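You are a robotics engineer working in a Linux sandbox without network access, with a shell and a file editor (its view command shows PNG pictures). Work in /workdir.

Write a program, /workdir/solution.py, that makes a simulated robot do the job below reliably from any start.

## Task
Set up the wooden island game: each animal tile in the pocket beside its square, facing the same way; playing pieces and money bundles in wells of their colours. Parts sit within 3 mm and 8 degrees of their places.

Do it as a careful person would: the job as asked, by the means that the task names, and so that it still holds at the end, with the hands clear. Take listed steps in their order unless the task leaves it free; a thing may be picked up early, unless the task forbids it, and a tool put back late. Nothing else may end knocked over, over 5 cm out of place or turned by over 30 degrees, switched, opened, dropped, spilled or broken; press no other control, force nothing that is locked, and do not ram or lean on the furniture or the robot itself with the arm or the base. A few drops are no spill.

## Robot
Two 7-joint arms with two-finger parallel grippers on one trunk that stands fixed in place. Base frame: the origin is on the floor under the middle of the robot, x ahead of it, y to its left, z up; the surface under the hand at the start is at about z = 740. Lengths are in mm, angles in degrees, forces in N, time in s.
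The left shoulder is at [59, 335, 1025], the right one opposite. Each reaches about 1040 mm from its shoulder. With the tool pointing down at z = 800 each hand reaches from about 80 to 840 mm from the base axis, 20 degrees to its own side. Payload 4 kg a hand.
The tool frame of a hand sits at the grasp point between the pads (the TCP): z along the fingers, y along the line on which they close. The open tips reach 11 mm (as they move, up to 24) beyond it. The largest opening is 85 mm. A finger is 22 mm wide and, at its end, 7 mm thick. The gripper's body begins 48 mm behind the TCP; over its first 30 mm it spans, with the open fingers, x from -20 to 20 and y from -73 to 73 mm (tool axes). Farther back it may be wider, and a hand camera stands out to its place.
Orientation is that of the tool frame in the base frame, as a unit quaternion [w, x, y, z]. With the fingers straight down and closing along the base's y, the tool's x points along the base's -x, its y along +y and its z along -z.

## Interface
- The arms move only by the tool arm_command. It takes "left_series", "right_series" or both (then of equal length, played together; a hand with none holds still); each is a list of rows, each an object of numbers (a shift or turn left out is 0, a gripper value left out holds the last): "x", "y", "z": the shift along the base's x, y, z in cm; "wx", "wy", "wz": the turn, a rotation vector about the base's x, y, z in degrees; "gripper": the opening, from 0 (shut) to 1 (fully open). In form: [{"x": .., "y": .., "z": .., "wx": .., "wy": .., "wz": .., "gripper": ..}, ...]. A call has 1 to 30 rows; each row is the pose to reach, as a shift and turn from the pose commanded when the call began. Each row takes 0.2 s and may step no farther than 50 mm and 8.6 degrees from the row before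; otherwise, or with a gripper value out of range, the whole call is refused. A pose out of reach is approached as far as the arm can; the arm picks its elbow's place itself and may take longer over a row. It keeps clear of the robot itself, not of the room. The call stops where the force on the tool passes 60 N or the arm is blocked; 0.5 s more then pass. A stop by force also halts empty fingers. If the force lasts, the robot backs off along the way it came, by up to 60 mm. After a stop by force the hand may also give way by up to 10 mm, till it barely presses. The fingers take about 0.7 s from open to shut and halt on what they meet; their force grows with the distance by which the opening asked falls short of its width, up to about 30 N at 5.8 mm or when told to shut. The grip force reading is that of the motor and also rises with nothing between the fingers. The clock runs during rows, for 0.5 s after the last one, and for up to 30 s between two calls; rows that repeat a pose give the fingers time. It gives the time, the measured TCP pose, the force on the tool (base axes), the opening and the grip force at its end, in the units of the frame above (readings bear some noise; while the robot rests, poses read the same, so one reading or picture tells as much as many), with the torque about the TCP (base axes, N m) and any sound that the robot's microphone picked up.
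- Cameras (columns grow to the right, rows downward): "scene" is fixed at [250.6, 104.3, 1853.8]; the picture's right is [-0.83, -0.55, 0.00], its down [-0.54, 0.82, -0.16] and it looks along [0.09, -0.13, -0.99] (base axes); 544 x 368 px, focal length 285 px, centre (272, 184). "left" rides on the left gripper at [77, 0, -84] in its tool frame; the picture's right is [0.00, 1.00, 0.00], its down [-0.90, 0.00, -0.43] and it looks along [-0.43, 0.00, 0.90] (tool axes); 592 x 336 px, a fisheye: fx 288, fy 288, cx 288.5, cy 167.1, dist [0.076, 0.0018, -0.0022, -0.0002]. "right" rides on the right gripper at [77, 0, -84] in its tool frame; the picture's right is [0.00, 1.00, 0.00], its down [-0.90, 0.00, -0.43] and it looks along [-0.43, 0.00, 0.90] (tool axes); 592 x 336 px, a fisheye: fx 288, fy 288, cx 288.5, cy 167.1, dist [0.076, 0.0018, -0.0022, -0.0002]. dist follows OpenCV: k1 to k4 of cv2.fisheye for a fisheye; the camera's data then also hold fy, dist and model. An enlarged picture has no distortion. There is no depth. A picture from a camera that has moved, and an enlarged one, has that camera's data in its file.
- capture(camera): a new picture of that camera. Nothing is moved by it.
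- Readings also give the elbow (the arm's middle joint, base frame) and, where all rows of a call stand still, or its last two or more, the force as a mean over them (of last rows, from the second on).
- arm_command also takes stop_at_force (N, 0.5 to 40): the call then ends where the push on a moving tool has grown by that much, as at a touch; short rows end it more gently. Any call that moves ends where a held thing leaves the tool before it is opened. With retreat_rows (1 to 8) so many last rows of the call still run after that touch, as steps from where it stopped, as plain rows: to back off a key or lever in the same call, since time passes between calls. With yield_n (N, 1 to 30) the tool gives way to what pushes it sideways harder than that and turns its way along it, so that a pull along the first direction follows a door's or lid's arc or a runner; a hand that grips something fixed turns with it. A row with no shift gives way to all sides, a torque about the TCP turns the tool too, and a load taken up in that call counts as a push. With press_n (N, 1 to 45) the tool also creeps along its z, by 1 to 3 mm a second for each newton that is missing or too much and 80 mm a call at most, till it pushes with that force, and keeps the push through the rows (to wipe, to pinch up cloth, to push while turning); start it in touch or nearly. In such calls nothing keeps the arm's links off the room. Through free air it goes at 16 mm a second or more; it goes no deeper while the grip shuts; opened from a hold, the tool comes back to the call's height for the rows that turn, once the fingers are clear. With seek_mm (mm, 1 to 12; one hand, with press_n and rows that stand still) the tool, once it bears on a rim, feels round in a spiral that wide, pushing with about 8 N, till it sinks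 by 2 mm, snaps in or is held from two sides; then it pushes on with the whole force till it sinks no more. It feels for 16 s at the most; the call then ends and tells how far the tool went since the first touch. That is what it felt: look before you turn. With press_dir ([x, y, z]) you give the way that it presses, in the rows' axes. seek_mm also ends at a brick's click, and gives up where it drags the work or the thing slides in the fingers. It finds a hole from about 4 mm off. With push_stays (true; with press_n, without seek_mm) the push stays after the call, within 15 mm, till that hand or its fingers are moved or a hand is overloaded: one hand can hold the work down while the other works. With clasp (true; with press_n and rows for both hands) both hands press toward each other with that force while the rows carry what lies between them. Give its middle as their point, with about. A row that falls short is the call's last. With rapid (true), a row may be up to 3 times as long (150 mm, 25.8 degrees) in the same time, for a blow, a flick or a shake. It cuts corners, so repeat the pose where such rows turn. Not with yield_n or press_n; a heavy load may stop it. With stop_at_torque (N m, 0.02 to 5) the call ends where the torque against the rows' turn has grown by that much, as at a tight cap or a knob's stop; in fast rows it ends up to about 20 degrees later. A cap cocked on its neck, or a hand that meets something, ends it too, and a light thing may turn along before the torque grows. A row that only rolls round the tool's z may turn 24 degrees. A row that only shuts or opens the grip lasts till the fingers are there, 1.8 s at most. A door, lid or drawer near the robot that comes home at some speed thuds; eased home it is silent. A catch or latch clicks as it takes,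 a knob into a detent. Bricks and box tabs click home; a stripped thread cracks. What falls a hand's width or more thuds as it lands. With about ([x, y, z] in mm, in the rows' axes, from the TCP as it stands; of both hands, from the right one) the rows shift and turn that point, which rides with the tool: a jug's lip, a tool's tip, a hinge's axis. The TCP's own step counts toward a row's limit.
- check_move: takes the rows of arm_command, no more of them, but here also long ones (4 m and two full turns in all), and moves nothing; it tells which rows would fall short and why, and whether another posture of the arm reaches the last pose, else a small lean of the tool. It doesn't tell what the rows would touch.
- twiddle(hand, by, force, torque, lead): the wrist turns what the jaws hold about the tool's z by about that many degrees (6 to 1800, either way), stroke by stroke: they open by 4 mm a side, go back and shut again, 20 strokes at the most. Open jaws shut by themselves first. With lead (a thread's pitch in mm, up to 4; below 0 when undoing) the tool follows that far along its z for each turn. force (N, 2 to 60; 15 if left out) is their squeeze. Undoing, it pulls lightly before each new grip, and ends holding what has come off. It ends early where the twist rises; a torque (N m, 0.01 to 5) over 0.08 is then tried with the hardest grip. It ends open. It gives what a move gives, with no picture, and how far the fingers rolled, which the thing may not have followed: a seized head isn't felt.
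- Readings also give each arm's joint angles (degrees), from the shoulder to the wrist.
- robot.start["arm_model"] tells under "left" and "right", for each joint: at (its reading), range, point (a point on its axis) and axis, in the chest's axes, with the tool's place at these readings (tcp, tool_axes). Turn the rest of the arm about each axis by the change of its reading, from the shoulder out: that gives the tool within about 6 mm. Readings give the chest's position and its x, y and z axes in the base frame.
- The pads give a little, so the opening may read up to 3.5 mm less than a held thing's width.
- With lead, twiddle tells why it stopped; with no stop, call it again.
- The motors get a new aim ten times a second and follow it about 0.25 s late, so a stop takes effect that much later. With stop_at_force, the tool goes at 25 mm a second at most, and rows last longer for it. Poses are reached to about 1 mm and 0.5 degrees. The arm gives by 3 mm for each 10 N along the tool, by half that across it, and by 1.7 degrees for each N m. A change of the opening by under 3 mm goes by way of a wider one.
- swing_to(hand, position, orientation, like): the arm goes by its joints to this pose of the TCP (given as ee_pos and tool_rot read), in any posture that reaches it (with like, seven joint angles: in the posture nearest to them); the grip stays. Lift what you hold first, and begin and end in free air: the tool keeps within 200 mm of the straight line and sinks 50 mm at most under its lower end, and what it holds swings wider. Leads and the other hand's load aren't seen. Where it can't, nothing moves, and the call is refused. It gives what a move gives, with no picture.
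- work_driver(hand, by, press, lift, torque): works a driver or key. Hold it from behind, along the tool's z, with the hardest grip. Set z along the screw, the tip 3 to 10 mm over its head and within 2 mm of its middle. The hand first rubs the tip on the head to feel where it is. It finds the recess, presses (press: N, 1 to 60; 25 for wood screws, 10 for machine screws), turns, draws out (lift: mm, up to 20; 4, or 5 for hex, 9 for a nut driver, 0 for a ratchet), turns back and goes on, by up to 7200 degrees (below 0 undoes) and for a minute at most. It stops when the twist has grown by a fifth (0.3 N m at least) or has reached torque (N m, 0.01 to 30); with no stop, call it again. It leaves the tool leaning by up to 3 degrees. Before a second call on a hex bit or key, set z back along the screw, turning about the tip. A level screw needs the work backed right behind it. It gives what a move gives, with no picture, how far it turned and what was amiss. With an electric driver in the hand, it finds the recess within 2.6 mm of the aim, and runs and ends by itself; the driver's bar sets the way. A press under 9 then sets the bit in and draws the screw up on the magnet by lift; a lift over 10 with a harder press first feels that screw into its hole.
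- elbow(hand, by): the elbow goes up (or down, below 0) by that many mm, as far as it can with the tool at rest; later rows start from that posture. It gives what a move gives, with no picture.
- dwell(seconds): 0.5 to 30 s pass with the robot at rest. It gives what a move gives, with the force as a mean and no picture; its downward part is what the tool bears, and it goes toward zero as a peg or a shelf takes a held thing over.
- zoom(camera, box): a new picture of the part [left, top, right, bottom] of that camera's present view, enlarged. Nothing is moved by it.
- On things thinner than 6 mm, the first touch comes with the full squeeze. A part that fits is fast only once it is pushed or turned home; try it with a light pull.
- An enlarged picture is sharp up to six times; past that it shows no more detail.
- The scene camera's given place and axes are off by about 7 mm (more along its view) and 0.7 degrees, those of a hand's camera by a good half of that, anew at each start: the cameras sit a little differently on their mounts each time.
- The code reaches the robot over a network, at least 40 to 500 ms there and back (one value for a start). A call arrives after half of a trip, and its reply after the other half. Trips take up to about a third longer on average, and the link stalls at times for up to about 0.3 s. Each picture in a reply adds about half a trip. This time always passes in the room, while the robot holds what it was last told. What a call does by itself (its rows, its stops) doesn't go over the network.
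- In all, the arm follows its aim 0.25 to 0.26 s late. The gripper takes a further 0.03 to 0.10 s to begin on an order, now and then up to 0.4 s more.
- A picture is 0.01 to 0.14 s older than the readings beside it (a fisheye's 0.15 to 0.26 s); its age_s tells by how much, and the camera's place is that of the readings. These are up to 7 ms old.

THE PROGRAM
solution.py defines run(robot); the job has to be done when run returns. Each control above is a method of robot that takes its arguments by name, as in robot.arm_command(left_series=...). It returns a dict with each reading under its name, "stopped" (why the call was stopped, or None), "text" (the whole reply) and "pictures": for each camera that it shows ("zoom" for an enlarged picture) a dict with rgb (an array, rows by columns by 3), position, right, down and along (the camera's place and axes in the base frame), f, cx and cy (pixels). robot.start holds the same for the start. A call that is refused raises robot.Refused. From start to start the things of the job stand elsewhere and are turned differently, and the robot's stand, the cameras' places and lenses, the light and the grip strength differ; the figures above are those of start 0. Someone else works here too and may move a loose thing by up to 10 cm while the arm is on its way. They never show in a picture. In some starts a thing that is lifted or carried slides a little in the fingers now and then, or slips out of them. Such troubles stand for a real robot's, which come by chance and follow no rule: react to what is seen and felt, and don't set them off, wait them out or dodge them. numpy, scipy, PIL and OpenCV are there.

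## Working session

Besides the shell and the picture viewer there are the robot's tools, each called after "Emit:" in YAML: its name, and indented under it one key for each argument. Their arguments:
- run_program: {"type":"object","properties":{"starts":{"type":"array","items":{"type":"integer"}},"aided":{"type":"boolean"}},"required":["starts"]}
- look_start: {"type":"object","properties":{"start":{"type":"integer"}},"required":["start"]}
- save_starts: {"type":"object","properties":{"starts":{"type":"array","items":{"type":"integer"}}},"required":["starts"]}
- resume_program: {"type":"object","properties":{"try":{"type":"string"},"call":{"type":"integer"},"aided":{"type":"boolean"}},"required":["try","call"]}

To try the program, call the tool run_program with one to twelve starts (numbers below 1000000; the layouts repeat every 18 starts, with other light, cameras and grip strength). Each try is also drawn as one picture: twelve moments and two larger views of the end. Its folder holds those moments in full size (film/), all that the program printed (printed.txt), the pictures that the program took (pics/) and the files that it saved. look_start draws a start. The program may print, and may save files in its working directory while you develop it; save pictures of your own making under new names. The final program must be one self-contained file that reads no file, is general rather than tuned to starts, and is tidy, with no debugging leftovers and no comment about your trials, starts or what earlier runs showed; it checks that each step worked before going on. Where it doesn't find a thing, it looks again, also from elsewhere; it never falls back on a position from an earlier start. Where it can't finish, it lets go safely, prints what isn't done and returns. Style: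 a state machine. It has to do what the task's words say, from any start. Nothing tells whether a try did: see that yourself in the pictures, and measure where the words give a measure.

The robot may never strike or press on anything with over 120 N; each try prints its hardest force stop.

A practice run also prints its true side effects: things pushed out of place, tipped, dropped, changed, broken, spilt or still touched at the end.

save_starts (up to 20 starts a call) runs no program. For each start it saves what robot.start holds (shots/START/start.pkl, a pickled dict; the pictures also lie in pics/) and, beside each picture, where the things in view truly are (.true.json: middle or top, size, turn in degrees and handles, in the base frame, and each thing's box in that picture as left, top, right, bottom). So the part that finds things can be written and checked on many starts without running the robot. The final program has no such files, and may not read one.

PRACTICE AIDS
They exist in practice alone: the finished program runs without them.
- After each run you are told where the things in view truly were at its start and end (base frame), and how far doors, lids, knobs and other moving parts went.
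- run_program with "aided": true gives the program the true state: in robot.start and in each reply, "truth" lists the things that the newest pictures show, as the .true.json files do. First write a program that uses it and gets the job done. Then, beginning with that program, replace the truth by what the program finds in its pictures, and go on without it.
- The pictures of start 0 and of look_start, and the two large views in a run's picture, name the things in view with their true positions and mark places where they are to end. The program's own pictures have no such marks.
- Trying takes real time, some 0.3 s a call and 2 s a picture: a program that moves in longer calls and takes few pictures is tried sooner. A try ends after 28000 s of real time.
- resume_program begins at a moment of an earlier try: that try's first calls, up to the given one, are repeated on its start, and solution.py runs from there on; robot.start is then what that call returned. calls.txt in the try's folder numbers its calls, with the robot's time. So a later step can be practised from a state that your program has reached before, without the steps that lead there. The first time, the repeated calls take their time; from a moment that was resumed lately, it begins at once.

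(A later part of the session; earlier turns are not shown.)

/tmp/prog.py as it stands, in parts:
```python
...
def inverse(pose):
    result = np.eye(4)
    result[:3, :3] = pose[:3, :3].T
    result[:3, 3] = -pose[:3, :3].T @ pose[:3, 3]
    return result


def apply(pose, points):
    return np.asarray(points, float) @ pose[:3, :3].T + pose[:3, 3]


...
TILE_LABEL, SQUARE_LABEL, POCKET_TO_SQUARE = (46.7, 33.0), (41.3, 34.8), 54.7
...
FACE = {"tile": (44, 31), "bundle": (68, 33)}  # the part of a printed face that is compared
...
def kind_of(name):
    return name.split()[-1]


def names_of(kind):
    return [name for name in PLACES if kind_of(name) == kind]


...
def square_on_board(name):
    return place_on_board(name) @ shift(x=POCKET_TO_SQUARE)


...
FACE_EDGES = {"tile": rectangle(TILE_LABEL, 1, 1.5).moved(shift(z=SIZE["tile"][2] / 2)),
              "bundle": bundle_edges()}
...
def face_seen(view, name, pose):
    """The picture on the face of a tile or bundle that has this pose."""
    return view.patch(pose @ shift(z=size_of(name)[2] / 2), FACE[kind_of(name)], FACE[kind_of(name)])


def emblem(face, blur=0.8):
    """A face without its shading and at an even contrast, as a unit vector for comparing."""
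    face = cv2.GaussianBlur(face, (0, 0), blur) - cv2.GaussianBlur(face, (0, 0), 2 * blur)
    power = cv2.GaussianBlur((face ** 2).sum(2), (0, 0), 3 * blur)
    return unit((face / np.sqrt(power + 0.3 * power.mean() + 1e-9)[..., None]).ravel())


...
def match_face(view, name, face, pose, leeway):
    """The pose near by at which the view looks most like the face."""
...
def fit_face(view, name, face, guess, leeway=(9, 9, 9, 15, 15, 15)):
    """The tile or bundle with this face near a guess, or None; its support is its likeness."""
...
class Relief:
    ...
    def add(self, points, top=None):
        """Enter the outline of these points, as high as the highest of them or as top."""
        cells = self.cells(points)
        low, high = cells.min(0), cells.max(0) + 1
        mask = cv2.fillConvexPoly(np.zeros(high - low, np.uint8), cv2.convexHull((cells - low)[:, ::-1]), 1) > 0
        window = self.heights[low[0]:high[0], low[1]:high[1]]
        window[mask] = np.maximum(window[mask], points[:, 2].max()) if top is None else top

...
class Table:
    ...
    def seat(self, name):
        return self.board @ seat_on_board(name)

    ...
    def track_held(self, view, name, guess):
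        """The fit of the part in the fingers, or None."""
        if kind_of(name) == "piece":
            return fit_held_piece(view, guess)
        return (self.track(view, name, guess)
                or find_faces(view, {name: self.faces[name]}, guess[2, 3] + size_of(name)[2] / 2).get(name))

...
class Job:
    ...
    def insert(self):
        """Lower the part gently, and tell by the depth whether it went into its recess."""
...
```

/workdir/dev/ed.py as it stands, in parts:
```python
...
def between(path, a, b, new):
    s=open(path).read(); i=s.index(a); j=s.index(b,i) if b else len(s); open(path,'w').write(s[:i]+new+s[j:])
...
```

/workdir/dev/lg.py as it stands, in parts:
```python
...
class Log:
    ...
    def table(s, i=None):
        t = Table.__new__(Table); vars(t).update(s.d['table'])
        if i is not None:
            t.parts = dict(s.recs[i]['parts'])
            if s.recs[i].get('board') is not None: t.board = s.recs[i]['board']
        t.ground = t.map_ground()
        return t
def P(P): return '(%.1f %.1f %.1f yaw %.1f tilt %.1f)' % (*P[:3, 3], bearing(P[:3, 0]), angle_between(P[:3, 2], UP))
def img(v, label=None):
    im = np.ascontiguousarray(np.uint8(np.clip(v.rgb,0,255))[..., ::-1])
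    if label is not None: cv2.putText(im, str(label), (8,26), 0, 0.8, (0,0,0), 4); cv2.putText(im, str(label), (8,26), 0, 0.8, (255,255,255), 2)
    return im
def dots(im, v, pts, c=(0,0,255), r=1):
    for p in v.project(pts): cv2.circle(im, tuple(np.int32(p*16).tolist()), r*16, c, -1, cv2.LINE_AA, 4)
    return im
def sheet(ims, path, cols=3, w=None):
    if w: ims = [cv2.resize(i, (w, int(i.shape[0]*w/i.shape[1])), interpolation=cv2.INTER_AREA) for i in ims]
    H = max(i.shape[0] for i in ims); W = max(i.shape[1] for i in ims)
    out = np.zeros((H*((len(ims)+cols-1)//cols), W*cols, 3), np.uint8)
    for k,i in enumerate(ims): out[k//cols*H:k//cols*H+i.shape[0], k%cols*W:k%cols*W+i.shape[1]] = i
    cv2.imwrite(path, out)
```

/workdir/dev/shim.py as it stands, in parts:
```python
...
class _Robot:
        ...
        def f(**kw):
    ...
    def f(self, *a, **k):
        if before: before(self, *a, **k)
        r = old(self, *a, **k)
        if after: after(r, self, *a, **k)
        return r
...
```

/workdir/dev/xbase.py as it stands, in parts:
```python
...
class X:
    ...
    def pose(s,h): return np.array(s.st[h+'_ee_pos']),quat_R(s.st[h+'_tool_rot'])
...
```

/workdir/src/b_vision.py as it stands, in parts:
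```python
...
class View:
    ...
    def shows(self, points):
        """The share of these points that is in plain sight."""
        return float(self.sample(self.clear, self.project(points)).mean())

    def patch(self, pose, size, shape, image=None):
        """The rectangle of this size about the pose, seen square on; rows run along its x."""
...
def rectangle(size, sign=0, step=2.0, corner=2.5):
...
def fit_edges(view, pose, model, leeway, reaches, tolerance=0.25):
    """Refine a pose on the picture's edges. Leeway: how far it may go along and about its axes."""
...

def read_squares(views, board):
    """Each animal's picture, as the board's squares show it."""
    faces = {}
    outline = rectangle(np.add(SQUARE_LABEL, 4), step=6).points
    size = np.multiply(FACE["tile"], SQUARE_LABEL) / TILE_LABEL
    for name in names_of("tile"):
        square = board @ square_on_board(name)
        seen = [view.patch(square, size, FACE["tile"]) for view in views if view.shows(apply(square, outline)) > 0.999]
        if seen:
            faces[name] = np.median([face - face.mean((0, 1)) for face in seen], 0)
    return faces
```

View /workdir/pics/s1.png

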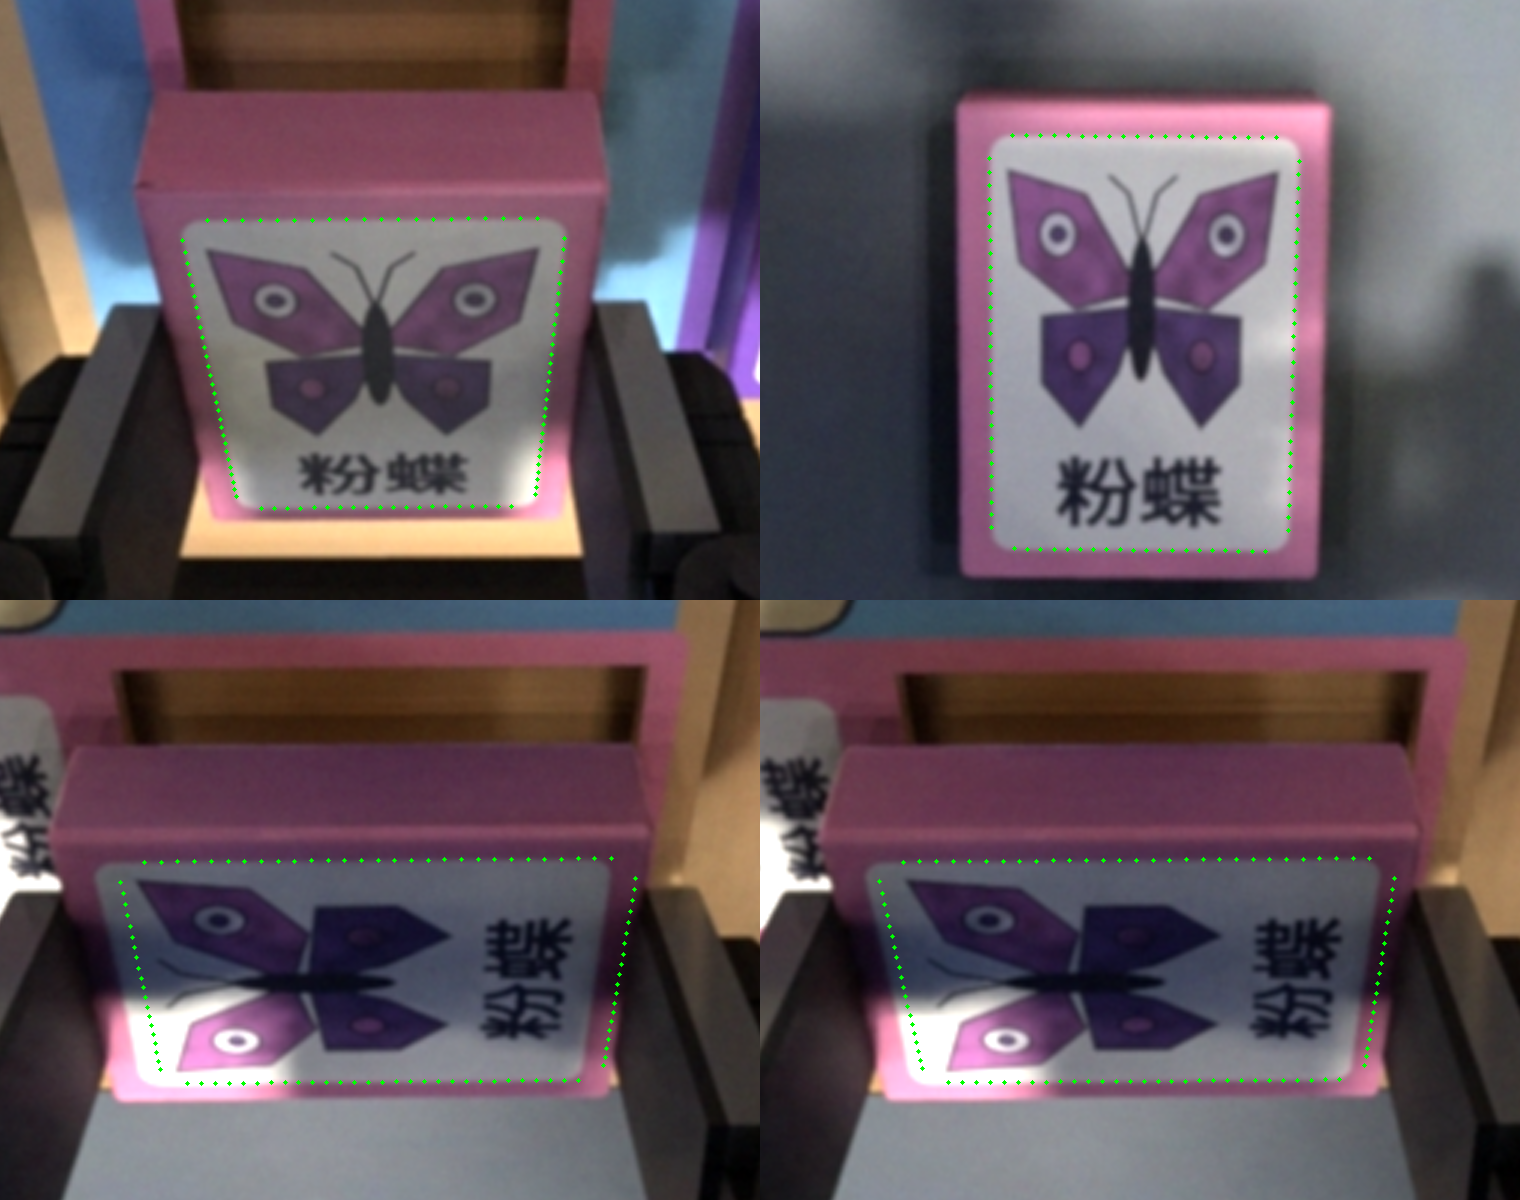

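```bash
cd /workdir; for s in 3 6 7 10 13 16; do echo "== $s"; cut -c1-140 runs/011_start$s/printed.txt | awk '/NOT SEATED|STOP|MISS|TEXT|END|SEARCH|NONE|RELAY|CHECK|RECOVER|FIND_|SET_ASIDE|REFUSED|REVIEW|CRASH/' | grep -v "plan NONE" | awk '{k=$0; sub(/^ *[0-9.]+ +/,"",k); if (k!=p) print; p=k}' | head -40; done
```

```text
== 3
 518.5    MISS pink moth tile [0.3 0.3 2.9 0.1 -0.1 0.1]
 599.4    MISS yellow fish tile [-0.5 0.1 2.7 0.0 -0.0 0.2]
 920.0    track pink money bundle NONE
 920.0 SET_ASIDE pink money bundle try 1 #441 real 1463
 920.0    plan left head 270 pitch 0 [0.0 0.0 12.2] w 72.0 gap 85.0 cost 1.2 RELAY (635.0 0.0 748.0 yaw -0.4 tilt 0.0) 0.2s
 964.5 REVIEW pink money bundle try 1.5 #467 real 1524
1024.5 END done 20 tries {'pink money bundle': 1.5} real 1602
== 6
 159.8 RECOVER grey heron tile try 1 #59 real 437
 160.6    STOP #60 arm_command stopped in row 1 (right hand): the held thing left the tool; the commanded pose is now the measured one
 162.1 FIND_AGAIN grey heron tile try 1 #61 real 439
 174.5    NOT SEATED grey heron tile err [0.8 2.4 -2.4]
 441.9    CHECK right hand would fall short: row 14, 15, 16 (row 14: joint 7 at its end (1 is at the shoulder); short by 4.0 mm and 81.0 deg
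 559.1    track pink moth tile NONE
 559.1 SET_ASIDE pink moth tile try 1 #278 real 964
 559.1    plan left head 270 pitch 0 [0.0 0.0 18.3] w 54.0 gap 67.0 cost 1.2 RELAY (410.0 275.0 755.6 yaw 0.2 tilt 0.0) 0.1s
 676.6    plan right head -45 pitch 0 [-16.1 -0.0 -0.0] w 41.0 gap 54.0 cost 1.8 RELAY (410.0 250.0 758.1 yaw -179.9 tilt 90.0) 0.5s
 689.1    plan right head -45 pitch 0 [-16.1 0.0 -0.0] w 41.0 gap 54.0 cost 1.0 RELAY (410.0 250.0 758.1 yaw 0.2 tilt 90.0) 0.5s
 714.1    plan left head -0 pitch 65 [-19.0 0.0 1.2] w 18.0 gap 31.0 cost 3.4 RELAY (410.0 -300.0 769.6 yaw -30.0 tilt 0.0) 3.8s
 729.8    plan left head -0 pitch 65 [-19.0 0.0 1.2] w 18.0 gap 31.0 cost 3.1 RELAY (410.0 250.0 769.6 yaw -120.0 tilt 0.0) 1.4s
 831.4 SEARCH blue playing piece try 1 #421 real 1337
 922.8    track blue playing piece NONE
 922.8 FIND_AGAIN blue playing piece try 1 #451 real 1493
1131.8 REVIEW purple money bundle try 1 #561 real 1800
1177.0    NOT SEATED purple money bundle 
1226.3 END done 20 tries {'pink moth tile': 1.5, 'grey heron tile': 2, 'blue playing piece': 2, 'green playing piece': 2.0} real 1929
== 7
 258.3    CHECK left hand would fall short: row 14, 15, 16, 17, 18, 19, 20 (row 14: joint 7 at its end (1 is at the shoulder); short by 6.0 
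 363.8    STOP #168 arm_command stopped in row 18 (left hand): the held thing left the tool; the commanded pose is now the measured one
 363.8 RECOVER brown snail tile try 1 #168 real 707
 365.9 FIND_AGAIN brown snail tile try 1 #170 real 712
 472.3    MISS black hen tile [0.3 -0.4 3.2 0.2 -0.2 -0.2]
 478.2    MISS black hen tile [0.3 0.6 3.5 0.1 -0.2 -0.2]
 484.3    MISS black hen tile [0.6 0.4 3.5 0.1 -0.1 -0.2]
 594.9    MISS yellow fish tile [-0.5 0.2 2.5 0.2 -0.1 0.3]
 605.3 SEARCH blue whale tile try 1 #309 real 1069
 780.0    REFUSED swing_to it found no way there; nothing moved
 843.6    STOP #385 arm_command stopped in row 12 (right hand): the held thing left the tool; the commanded pose is now the measured one
 843.6 RECOVER green playing piece try 1 #385 real 1447
 846.3 FIND_AGAIN green playing piece try 1 #387 real 1449
1030.7    MISS pink money bundle [0.2 0.3 2.2 0.0 0.0 -0.2]
1037.2    MISS pink money bundle [-0.2 -0.0 2.9 -0.3 -0.0 -0.2]
1043.6    MISS pink money bundle [-0.2 0.6 2.8 -0.2 0.0 -0.2]
1079.0 RECOVER green money bundle try 1 #517 real 1793
1079.8    STOP #518 arm_command stopped in row 1 (left hand): the held thing left the tool; the commanded pose is now the measured one
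1081.0 FIND_AGAIN green money bundle try 1 #519 real 1796
1097.1    NOT SEATED green money bundle 
1192.3 REVIEW blue money bundle try 1 #582 real 1953
1253.1 END done 20 tries {'blue whale tile': 2, 'grey heron tile': 2, 'brown snail tile': 2, 'green playing piece': 2, 'green money bundle':
== 10
 817.5    MISS blue money bundle [-0.4 0.0 4.7 -0.0 0.0 0.1]
 901.9 REVIEW purple money bundle try 1 #453 real 1475
 911.0    NOT SEATED red playing piece err [0.6 -0.8 -0.1]
 911.0    NOT SEATED blue playing piece err [0.7 1.1 -0.1]
 911.0    NOT SEATED green playing piece err [0.6 0.1 -0.1]
 955.2    NOT SEATED purple money bundle 
1003.5 END done 20 tries {} real 1595
== 13
 201.9    MISS green turtle tile [0.8 -0.2 3.5 -0.1 -0.1 0.1]
 251.6    MISS black hen tile [0.1 0.0 3.1 -0.4 0.1 -0.3]
 258.1    MISS black hen tile [0.4 0.6 3.5 -0.0 -0.0 0.2]
 519.9    CHECK right hand would fall short: row 26, 27, 28, 29 (row 26: joint 7 at its end (1 is at the shoulder); short by 4.0 mm and 97.0
 803.4    MISS purple money bundle [-0.1 0.5 2.0 -0.1 -0.2 0.1]
 886.7 REVIEW pink money bundle try 1 #462 real 1504
 956.4 END done 20 tries {} real 1597
== 16
 559.1 SEARCH blue whale tile try 1 #253 real 989
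 757.7    REFUSED swing_to it found no way there; nothing moved
 801.8 FIND_AGAIN black hen tile try 4 #329 real 1385
 812.6 FIND_AGAIN black hen tile try 5 #334 real 1398
 818.9    plan left head -0 pitch 65 [-19.0 0.0 1.2] w 18.0 gap 31.0 cost 4.6 RELAY (410.0 -150.0 769.1 yaw -90.0 tilt 0.0) 1.9s
 840.7    track green playing piece NONE
 840.7 FIND_AGAIN green playing piece try 1 #343 real 1442
 883.1 SEARCH green playing piece try 1 #357 real 1502
1135.8 SEARCH blue playing piece try 1 #444 real 1868
1259.1 SEARCH green playing piece try 3 #493 real 2052
1412.4 FIND_AGAIN black hen tile try 6 #540 real 2255
1560.3    CHECK left hand would fall short: row 15, 16, 17 (row 15: joint 6, 7 at its end (1 is at the shoulder); short by 4.0 mm and 56.0 d
1583.6 SEARCH green playing piece try 5 #624 real 2497
1708.5 END done 18 tries {'blue whale tile': 3, 'black hen tile': 6, 'green playing piece': 5} real 2662
```

```bash
cd /workdir; cp -r src /workdir/src_011; cat dev/ed.py; PYTHONPATH=dev python3 - <<'EOF'
from ed import *
between(B,'def read_squares(views, board):','    return faces\n','''def read_squares(views, board):
    """Each animal's picture, as the board's squares show it."""
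    faces = {}
    label, outline = rectangle(SQUARE_LABEL, 1, 1.5), rectangle(np.add(SQUARE_LABEL, 4), step=6).points
    size = np.multiply(FACE["tile"], SQUARE_LABEL) / TILE_LABEL
    for name in names_of("tile"):
        square = board @ square_on_board(name)
        fits = [(view, fit_edges(view, square, label, (4, 4, 0.05, 0.05, 0.05, 1), (3.0, 1.8, 1.0)))
                for view in views if view.shows(apply(square, outline)) > 0.999]
        seen = [view.patch(fit.pose, size, FACE["tile"]) for view, fit in fits if fit.firmness > 0.7]
        if seen:
            faces[name] = np.median([face - face.mean((0, 1)) for face in seen], 0)
''')
EOF
tail -22 src/b_vision.py
cat > dev/e1.py <<'EOF'
import sys; sys.path.insert(0,'/workdir/dev')
from lg import *
for s in map(int,sys.argv[1:]):
    L=Log(f'runs/011_start{s}')
    n=next(i for i,r in enumerate(L.recs) if r['board'] is not None)
    views=[L.view(i) for i in range(n)]
    T=L.table(n)
    label, outline = rectangle(SQUARE_LABEL, 1, 1.5), rectangle(np.add(SQUARE_LABEL, 4), step=6).points
    for name in names_of('tile'):
        sq=T.board@square_on_board(name)
        fits=[(i,fit_edges(v, sq, label, (4, 4, 0.05, 0.05, 0.05, 1), (3.0, 1.8, 1.0))) for i,v in enumerate(views) if v.shows(apply(sq,outline))>.999]
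        print(s,name,' '.join('%d:%.2f(%.1f %.1f)'%(i,f.firmness,*(inverse(sq)@f.pose)[:2,3]) for i,f in fits))
EOF
python3 dev/e1.py 15 6
```

```text
def sub(path, old, new):
    s=open(path).read(); assert s.count(old)==1,(path,old[:60],s.count(old)); open(path,'w').write(s.replace(old,new))
def between(path, a, b, new):
    s=open(path).read(); i=s.index(a); j=s.index(b,i) if b else len(s); open(path,'w').write(s[:i]+new+s[j:])
A,B,C,D,E,F=['/workdir/src/'+n for n in 'a_model.py b_vision.py c_find.py d_arm.py e_plan.py f_job.py'.split()]
S='/workdir/dev/shim.py'
    points = np.vstack([apply(board @ square_on_board(name), corners) for name in names_of("tile")])
    colours = np.vstack([view.sample(view.rgb, view.project(points))[view.sample(view.clear, view.project(points)) > 0.99]
                         for view, _ in sightings])
    colours = colours[np.argsort(colours.max(1))[:max(8, np.sum(colours.max(1) < 250))]]
    return np.median(colours / colours.mean(1, keepdims=True), 0) / [1.03, 1.01, 0.96]


def read_squares(views, board):
    """Each animal's picture, as the board's squares show it."""
    faces = {}
    label, outline = rectangle(SQUARE_LABEL, 1, 1.5), rectangle(np.add(SQUARE_LABEL, 4), step=6).points
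    size = np.multiply(FACE["tile"], SQUARE_LABEL) / TILE_LABEL
    for name in names_of("tile"):
        square = board @ square_on_board(name)
        fits = [(view, fit_edges(view, square, label, (4, 4, 0.05, 0.05, 0.05, 1), (3.0, 1.8, 1.0)))
                for view in views if view.shows(apply(square, outline)) > 0.999]
        seen = [view.patch(fit.pose, size, FACE["tile"]) for view, fit in fits if fit.firmness > 0.7]
        if seen:
            faces[name] = np.median([face - face.mean((0, 1)) for face in seen], 0)
    return faces


15 orange carp tile 3:0.98(-0.1 0.4) 7:0.98(0.7 0.5) 8:0.98(0.5 0.2) 12:0.98(0.5 0.3)
15 green turtle tile 3:0.98(0.0 0.3) 7:0.98(0.8 0.5) 8:0.98(0.5 0.1) 9:0.98(0.5 0.2) 10:0.97(0.5 0.0) 11:0.98(0.6 0.0) 12:0.98(0.6 0.3) 13:0.97(0.4 0.0)
15 blue whale tile 3:0.97(-0.1 0.2) 7:0.98(0.7 0.5) 8:0.98(0.5 0.0) 9:0.98(0.5 0.2) 11:0.98(0.5 0.0) 13:0.97(0.4 0.0)
15 purple squid tile 7:0.98(0.7 0.6) 9:0.98(0.5 0.4) 10:0.98(0.5 0.2)
15 pink moth tile 4:0.97(2.2 0.8) 7:0.98(0.7 0.7)
15 grey heron tile 3:0.98(0.8 0.3) 11:0.98(0.6 -0.4) 12:0.98(0.7 -0.3) 13:0.98(0.5 -0.2)
15 black hen tile 7:0.98(-0.5 0.3) 8:0.98(0.0 0.1) 10:0.98(-0.0 0.1)
15 yellow fish tile 3:0.98(0.5 -0.5) 11:0.98(-0.1 -0.3) 12:0.97(-0.1 -0.2)
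15 teal starfish tile 3:0.98(0.5 -0.5) 9:0.97(-0.1 -0.2) 11:0.98(-0.1 -0.2) 12:0.98(-0.1 -0.3) 13:0.98(-0.1 -0.1)
15 red beetle tile 3:0.98(0.5 -0.6) 7:0.98(-0.3 -0.9) 8:0.98(0.0 -0.4) 9:0.98(-0.1 -0.4) 11:0.98(-0.1 -0.4) 12:0.98(-0.0 -0.5) 13:0.98(-0.0 -0.3)
15 beige crab tile 3:0.98(0.5 -0.6) 7:0.98(-0.3 -0.8) 8:0.98(0.1 -0.3) 9:0.98(-0.0 -0.4) 10:0.98(-0.1 -0.3) 11:0.98(-0.1 -0.3) 12:0.98(0.0 -0.4) 13:0.98(-0.0 -0.3)
15 brown snail tile 7:0.98(-0.3 -0.7) 8:0.98(0.1 -0.2) 9:0.98(0.0 -0.4) 10:0.98(-0.1 -0.2) 11:0.98(-0.1 -0.3) 12:0.98(0.1 -0.2)
6 orange carp tile 3:0.98(1.1 -0.3) 8:0.98(0.5 0.1) 9:0.98(0.6 0.2) 10:0.97(0.6 0.3) 12:0.98(0.6 -0.0)
6 green turtle tile 3:0.98(1.1 -0.4) 7:0.98(1.1 0.7) 8:0.98(0.5 0.1) 10:0.97(0.6 0.1) 11:0.98(0.6 0.1) 12:0.98(0.6 -0.0) 13:0.98(0.4 0.2)
6 blue whale tile 3:0.98(1.0 -0.4) 7:0.98(1.1 0.6) 8:0.98(0.4 0.1) 9:0.98(0.6 0.1) 11:0.98(0.5 0.0) 13:0.97(0.4 0.2)
6 purple squid tile 3:0.97(1.0 -0.1) 7:0.98(1.1 0.8) 9:0.98(0.7 0.3) 10:0.98(0.5 0.2)
6 pink moth tile 7:0.98(1.1 0.8)
6 grey heron tile 2:0.98(1.3 -0.5) 3:0.98(-0.1 -0.8) 9:0.97(0.5 -0.3) 11:0.98(0.7 -0.2) 13:0.98(0.6 -0.3)
6 black hen tile 6:0.98(0.6 0.6) 7:0.98(-0.7 0.7) 8:0.98(-0.2 0.0) 10:0.98(-0.0 0.1) 12:0.97(-0.2 0.2)
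6 yellow fish tile 1:0.98(-1.5 -1.1) 2:0.98(-0.4 -1.1) 3:0.98(-0.7 0.2) 9:0.97(-0.1 -0.2) 11:0.98(0.1 -0.6) 12:0.98(0.0 -0.3)
6 teal starfish tile 2:0.98(-0.3 -1.1) 3:0.98(-0.6 0.2) 9:0.97(-0.0 -0.2) 11:0.98(0.1 -0.4) 12:0.98(-0.0 -0.1) 13:0.98(-0.1 -0.2)
6 red beetle tile 2:0.98(-0.3 -1.1) 3:0.98(-0.6 0.1) 6:0.98(-0.5 0.3) 8:0.98(-0.1 -0.4) 9:0.97(-0.0 -0.4) 11:0.98(0.1 -0.4) 12:0.98(-0.1 -0.2) 13:0.98(-0.1 -0.4)
6 beige crab tile 3:0.98(-0.6 0.1) 7:0.98(-0.6 -0.9) 8:0.98(-0.1 -0.4) 9:0.98(-0.1 -0.4) 10:0.98(0.0 -0.3) 11:0.98(0.1 -0.3) 12:0.98(-0.1 -0.2) 13:0.98(-0.1 -0.4)
6 brown snail tile 3:0.98(-0.6 0.1) 6:0.98(-0.5 0.3) 7:0.98(-0.7 -0.8) 8:0.98(-0.1 -0.3) 9:0.98(-0.0 -0.3) 10:0.98(-0.0 -0.2) 11:0.98(0.1 -0.3) 12:0.97(-0.2 -0.2)
```

```bash
cd /workdir; cat > dev/e2.py <<'EOF'
import sys; sys.path.insert(0,'/workdir/dev')
from lg import *
for run in sys.argv[1:]:
    L=Log('runs/'+run)
    n=next(i for i,r in enumerate(L.recs) if r['board'] is not None)
    views=[L.view(i) for i in range(n)]
    T0=L.table(n)
    faces=dict(T0.faces)|read_squares(views,T0.board)
    es=[];sup=[]
    for i,r in enumerate(L.recs):
        if r['held'] is None or kind_of(r['name'])!='tile': continue
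        v=L.view(i); T=T0; T.faces=faces; name=r['name']
        f=T.track_held(v,name,v.tool@r['held'])
        if not f: print(run,i,name,'NONE'); continue
        e=f.pose[:3,3]-r['truth'][name]['centre']; es.append(e); sup.append((f.support,f.firmness))
        if np.abs(e).max()>1.3 or f.support<0.8 or f.firmness<0.8: print(run,i,name,e,'%.2f %.2f %.2f'%(f.support,f.firmness,f.seen))
    print(run,len(es),'mean',np.mean(es,0),'std',np.std(es,0),np.mean(sup,0),np.min(sup,0))
EOF
python3 dev/e2.py 011_start15 011_start6 011_start7 011_start3 011_start8 011_start13 011_start10 011_start16
```

```text
011_start15 25 mean [-0.36 -0.04 -0.07] std [0.42 0.33 0.31] [0.93 0.96] [0.89 0.91]
011_start6 48 pink moth tile [1.46 0.5  0.26] 0.94 0.93 0.73
011_start6 14 mean [0.43 0.19 0.24] std [0.7  0.55 0.23] [0.93 0.95] [0.9  0.92]
011_start7 16 mean [ 0.19 -0.03 -0.31] std [0.43 0.26 0.31] [0.96 0.96] [0.94 0.93]
011_start3 14 mean [-0.16 -0.17 -0.03] std [0.44 0.31 0.31] [0.94 0.97] [0.89 0.91]
011_start8 10 mean [ 0.16 -0.11  0.32] std [0.5  0.28 0.3 ] [0.94 0.97] [0.89 0.93]
011_start13 15 mean [ 0.44 -0.1  -0.18] std [0.5  0.36 0.32] [0.95 0.95] [0.91 0.92]
011_start10 36 yellow fish tile [ 0.98  1.38 -0.34] 0.88 0.98 0.83
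011_start10 12 mean [ 0.06  0.22 -0.48] std [0.71 0.56 0.38] [0.93 0.96] [0.85 0.91]
011_start16 11 mean [ 0.13  0.1  -0.33] std [0.33 0.39 0.41] [0.94 0.97] [0.91 0.92]
```

```bash
cd /workdir; grep "pink money" runs/011_start3/printed.txt | cut -c1-150; awk '$1>=905 && $1<=935' runs/011_start3/printed.txt | grep view; grep -B3 -A1 "NOT SEATED.*bundle" runs/011_start{6,7,10}/printed.txt | cut -c1-150
```

```text
 113.9    found pink money bundle (604.5 425.0 755.3 yaw -21.1 tilt 12.3) 1.00 1.00 
 887.1 APPROACH pink money bundle try 1 #428 real 1422
 903.9    found pink money bundle (604.5 424.0 755.2 yaw -20.9 tilt 11.8) 0.96 1.00 
 903.9 GRIP pink money bundle try 1 #433 real 1445
 914.1 CARRY pink money bundle try 1 #437 real 1453
 918.7 ALIGN pink money bundle try 1 #439 real 1458
 920.0    track pink money bundle NONE
 920.0    track pink money bundle NONE
 920.0 SET_ASIDE pink money bundle try 1 #441 real 1463
 920.0 CARRY pink money bundle try 1 #441 real 1463
 925.2 ALIGN pink money bundle try 1 #443 real 1469
 926.5    track pink money bundle (635.3 2.4 767.4 yaw 0.4 tilt 1.3) [-0.1 1.3 -0.9 0.3 1.3 0.8] 0.87 0.72 
 926.5    track pink money bundle (635.3 2.4 767.4 yaw 0.4 tilt 1.3) [-0.1 1.3 -0.9 0.3 1.3 0.8] 0.87 0.72 
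 926.5 SET_DOWN pink money bundle try 1 #445 real 1473
 931.5 RELEASE pink money bundle try 0.5 #447 real 1478
 934.4 APPROACH pink money bundle try 1.5 #449 real 1481
 939.0    found pink money bundle (634.8 -2.2 747.4 yaw -1.6 tilt 3.7) 0.89 1.00 
 939.0 GRIP pink money bundle try 1.5 #452 real 1492
 949.5 CARRY pink money bundle try 1.5 #456 real 1500
 953.1 ALIGN pink money bundle try 1.5 #458 real 1505
 954.3    track pink money bundle (411.1 44.4 779.9 yaw 1.1 tilt 3.3) [-0.3 0.0 -0.4 2.1 2.5 1.0] 0.83 0.77 
 954.3    track pink money bundle (411.1 44.4 779.9 yaw 1.1 tilt 3.3) [-0.3 0.0 -0.4 2.1 2.5 1.0] 0.83 0.77 
 954.3 INSERT pink money bundle try 1.5 #460 real 1509
 959.1    IN pink money bundle [0.5 -0.3 1.2 0.0 -0.1 0.0]
 959.1 RELEASE pink money bundle try 1.5 #462 real 1516
 961.7 INSPECT pink money bundle try 1.5 #464 real 1519
 964.5    SEATED pink money bundle 
 964.5 REVIEW pink money bundle try 1.5 #467 real 1524
 996.0    SEATED pink money bundle 
1017.4 FINISH pink money bundle try 1.5 #501 real 1595
1024.5 END done 20 tries {'pink money bundle': 1.5} real 1602
 920.0    view 74 left f 416 j [27.6 40.2 -16.7 103.7 16.9 38.2 36.8]
 926.5    view 75 left f 416 j [23.5 64.2 -17.0 50.2 16.3 67.3 53.2]
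runs/011_start6/printed.txt-1177.0    view 102 right f 423 j [24.3 46.8 -21.1 77.7 18.0 58.8 -48.7]
runs/011_start6/printed.txt-1177.0    boardfit (512.9 -29.8 756.0 yaw 0.0 tilt 0.0) 0.98 0.95 439
runs/011_start6/printed.txt-1177.0    boardfit (512.9 -29.8 756.0 yaw 0.0 tilt 0.0) 0.98 0.95 391
runs/011_start6/printed.txt:1177.0    NOT SEATED purple money bundle 
runs/011_start6/printed.txt-1178.6    rows 2 True  off [-0.0 -0.6 1.7] gap 85.0 F [-0.2 -0.5 -0.4]
--
runs/011_start7/printed.txt-1096.0    rows 7 True  off [-0.1 0.4 -0.6] gap 85.2 F [-0.2 0.1 -0.1]
runs/011_start7/printed.txt-1097.1    view 92 left f 503 j [41.3 42.3 -12.3 87.9 13.4 50.1 30.8]
runs/011_start7/printed.txt-1097.1    boardfit (412.5 20.0 755.4 yaw 0.2 tilt 0.0) 0.97 0.96 332
runs/011_start7/printed.txt:1097.1    NOT SEATED green money bundle 
runs/011_start7/printed.txt-1097.1    track green money bundle (415.2 -60.8 760.9 yaw 0.2 tilt 2.6) [0.3 0.0 0.9 -0.2 -0.6 0.0] 0.97 1.00 
--
runs/011_start10/printed.txt- 955.2    boardfit (412.9 -29.7 755.4 yaw 0.2 tilt 0.0) 0.95 0.93 351
runs/011_start10/printed.txt- 955.2    SEATED blue money bundle 
runs/011_start10/printed.txt- 955.2    boardfit (412.9 -29.7 755.4 yaw 0.2 tilt 0.0) 0.95 0.93 336
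runs/011_start10/printed.txt: 955.2    NOT SEATED purple money bundle 
runs/011_start10/printed.txt- 956.9    rows 2 True  off [1.0 -0.2 -0.4] gap 85.0 F [-0.2 -0.3 0.1]
```

```bash
cd /workdir; cat > dev/p6.py <<'EOF'
import sys; sys.path.insert(0,'/workdir/dev')
from lg import *
ims=[]
L=Log('runs/011_start3'); name='pink money bundle'
T=L.table(74)
for i in (73,74):
    v=L.view(i); r=v.rec
    guess = v.tool@r['held'] if r['held'] is not None else T.parts[name]
    pose=match_face(v,name,T.faces[name],guess,(5,5,5,8,8,8))
    lik=lambda p: float(emblem(face_seen(v,name,p))@emblem(T.faces[name]))
    print(i,P(guess),P(pose),lik(pose),v.shows(apply(pose,FACE_EDGES['bundle'].points)))
    ims.append(dots(img(v,i),v,apply(pose,FACE_EDGES['bundle'].points),(0,255,0)))
f=T.faces[name]
ims.append(cv2.resize(np.uint8(np.clip(np.exp(f)-6,0,255))[...,::-1],None,fx=7,fy=7).transpose(1,0,2).copy())
for s,i,name in ((6,102,'purple money bundle'),(10,None,'purple money bundle')):
    L=Log(f'runs/011_start{s}')
    if i is None:
        i=int([l for l in open(L.dir+'/printed.txt') if l.startswith(' 955.2    view')][0].split()[2])
    v=L.view(i); T=L.table(i); seat=T.seat(name)
    f=fit_face(v,name,T.faces[name],seat,(3,3,3,5,5,5))
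    print(s,i,P(seat),f and P(f.pose),f and f.support)
    ims.append(dots(img(v,i),v,apply(seat,FACE_EDGES['bundle'].points),(0,255,0)))
sheet(ims,'pics/s1.png',3,600)
EOF
python3 dev/p6.py
```

```text
73 (412.4 43.9 780.1 yaw -0.4 tilt 0.2) (407.1 42.9 779.0 yaw 3.4 tilt 11.6) 0.0 0.0
74 (412.6 43.8 780.4 yaw -0.4 tilt 0.2) (411.6 42.5 777.6 yaw 9.4 tilt 18.3) 0.4063432514667511 0.7790464758872986
6 102 (513.4 -2.6 760.1 yaw 0.0 tilt 0.0) (511.9 -2.8 758.1 yaw -0.4 tilt 1.5) 0.8631017804145813
10 82 (413.1 -3.0 759.4 yaw 0.2 tilt 0.0) (414.5 -2.9 762.0 yaw 0.6 tilt 2.5) 0.9353273510932922
```

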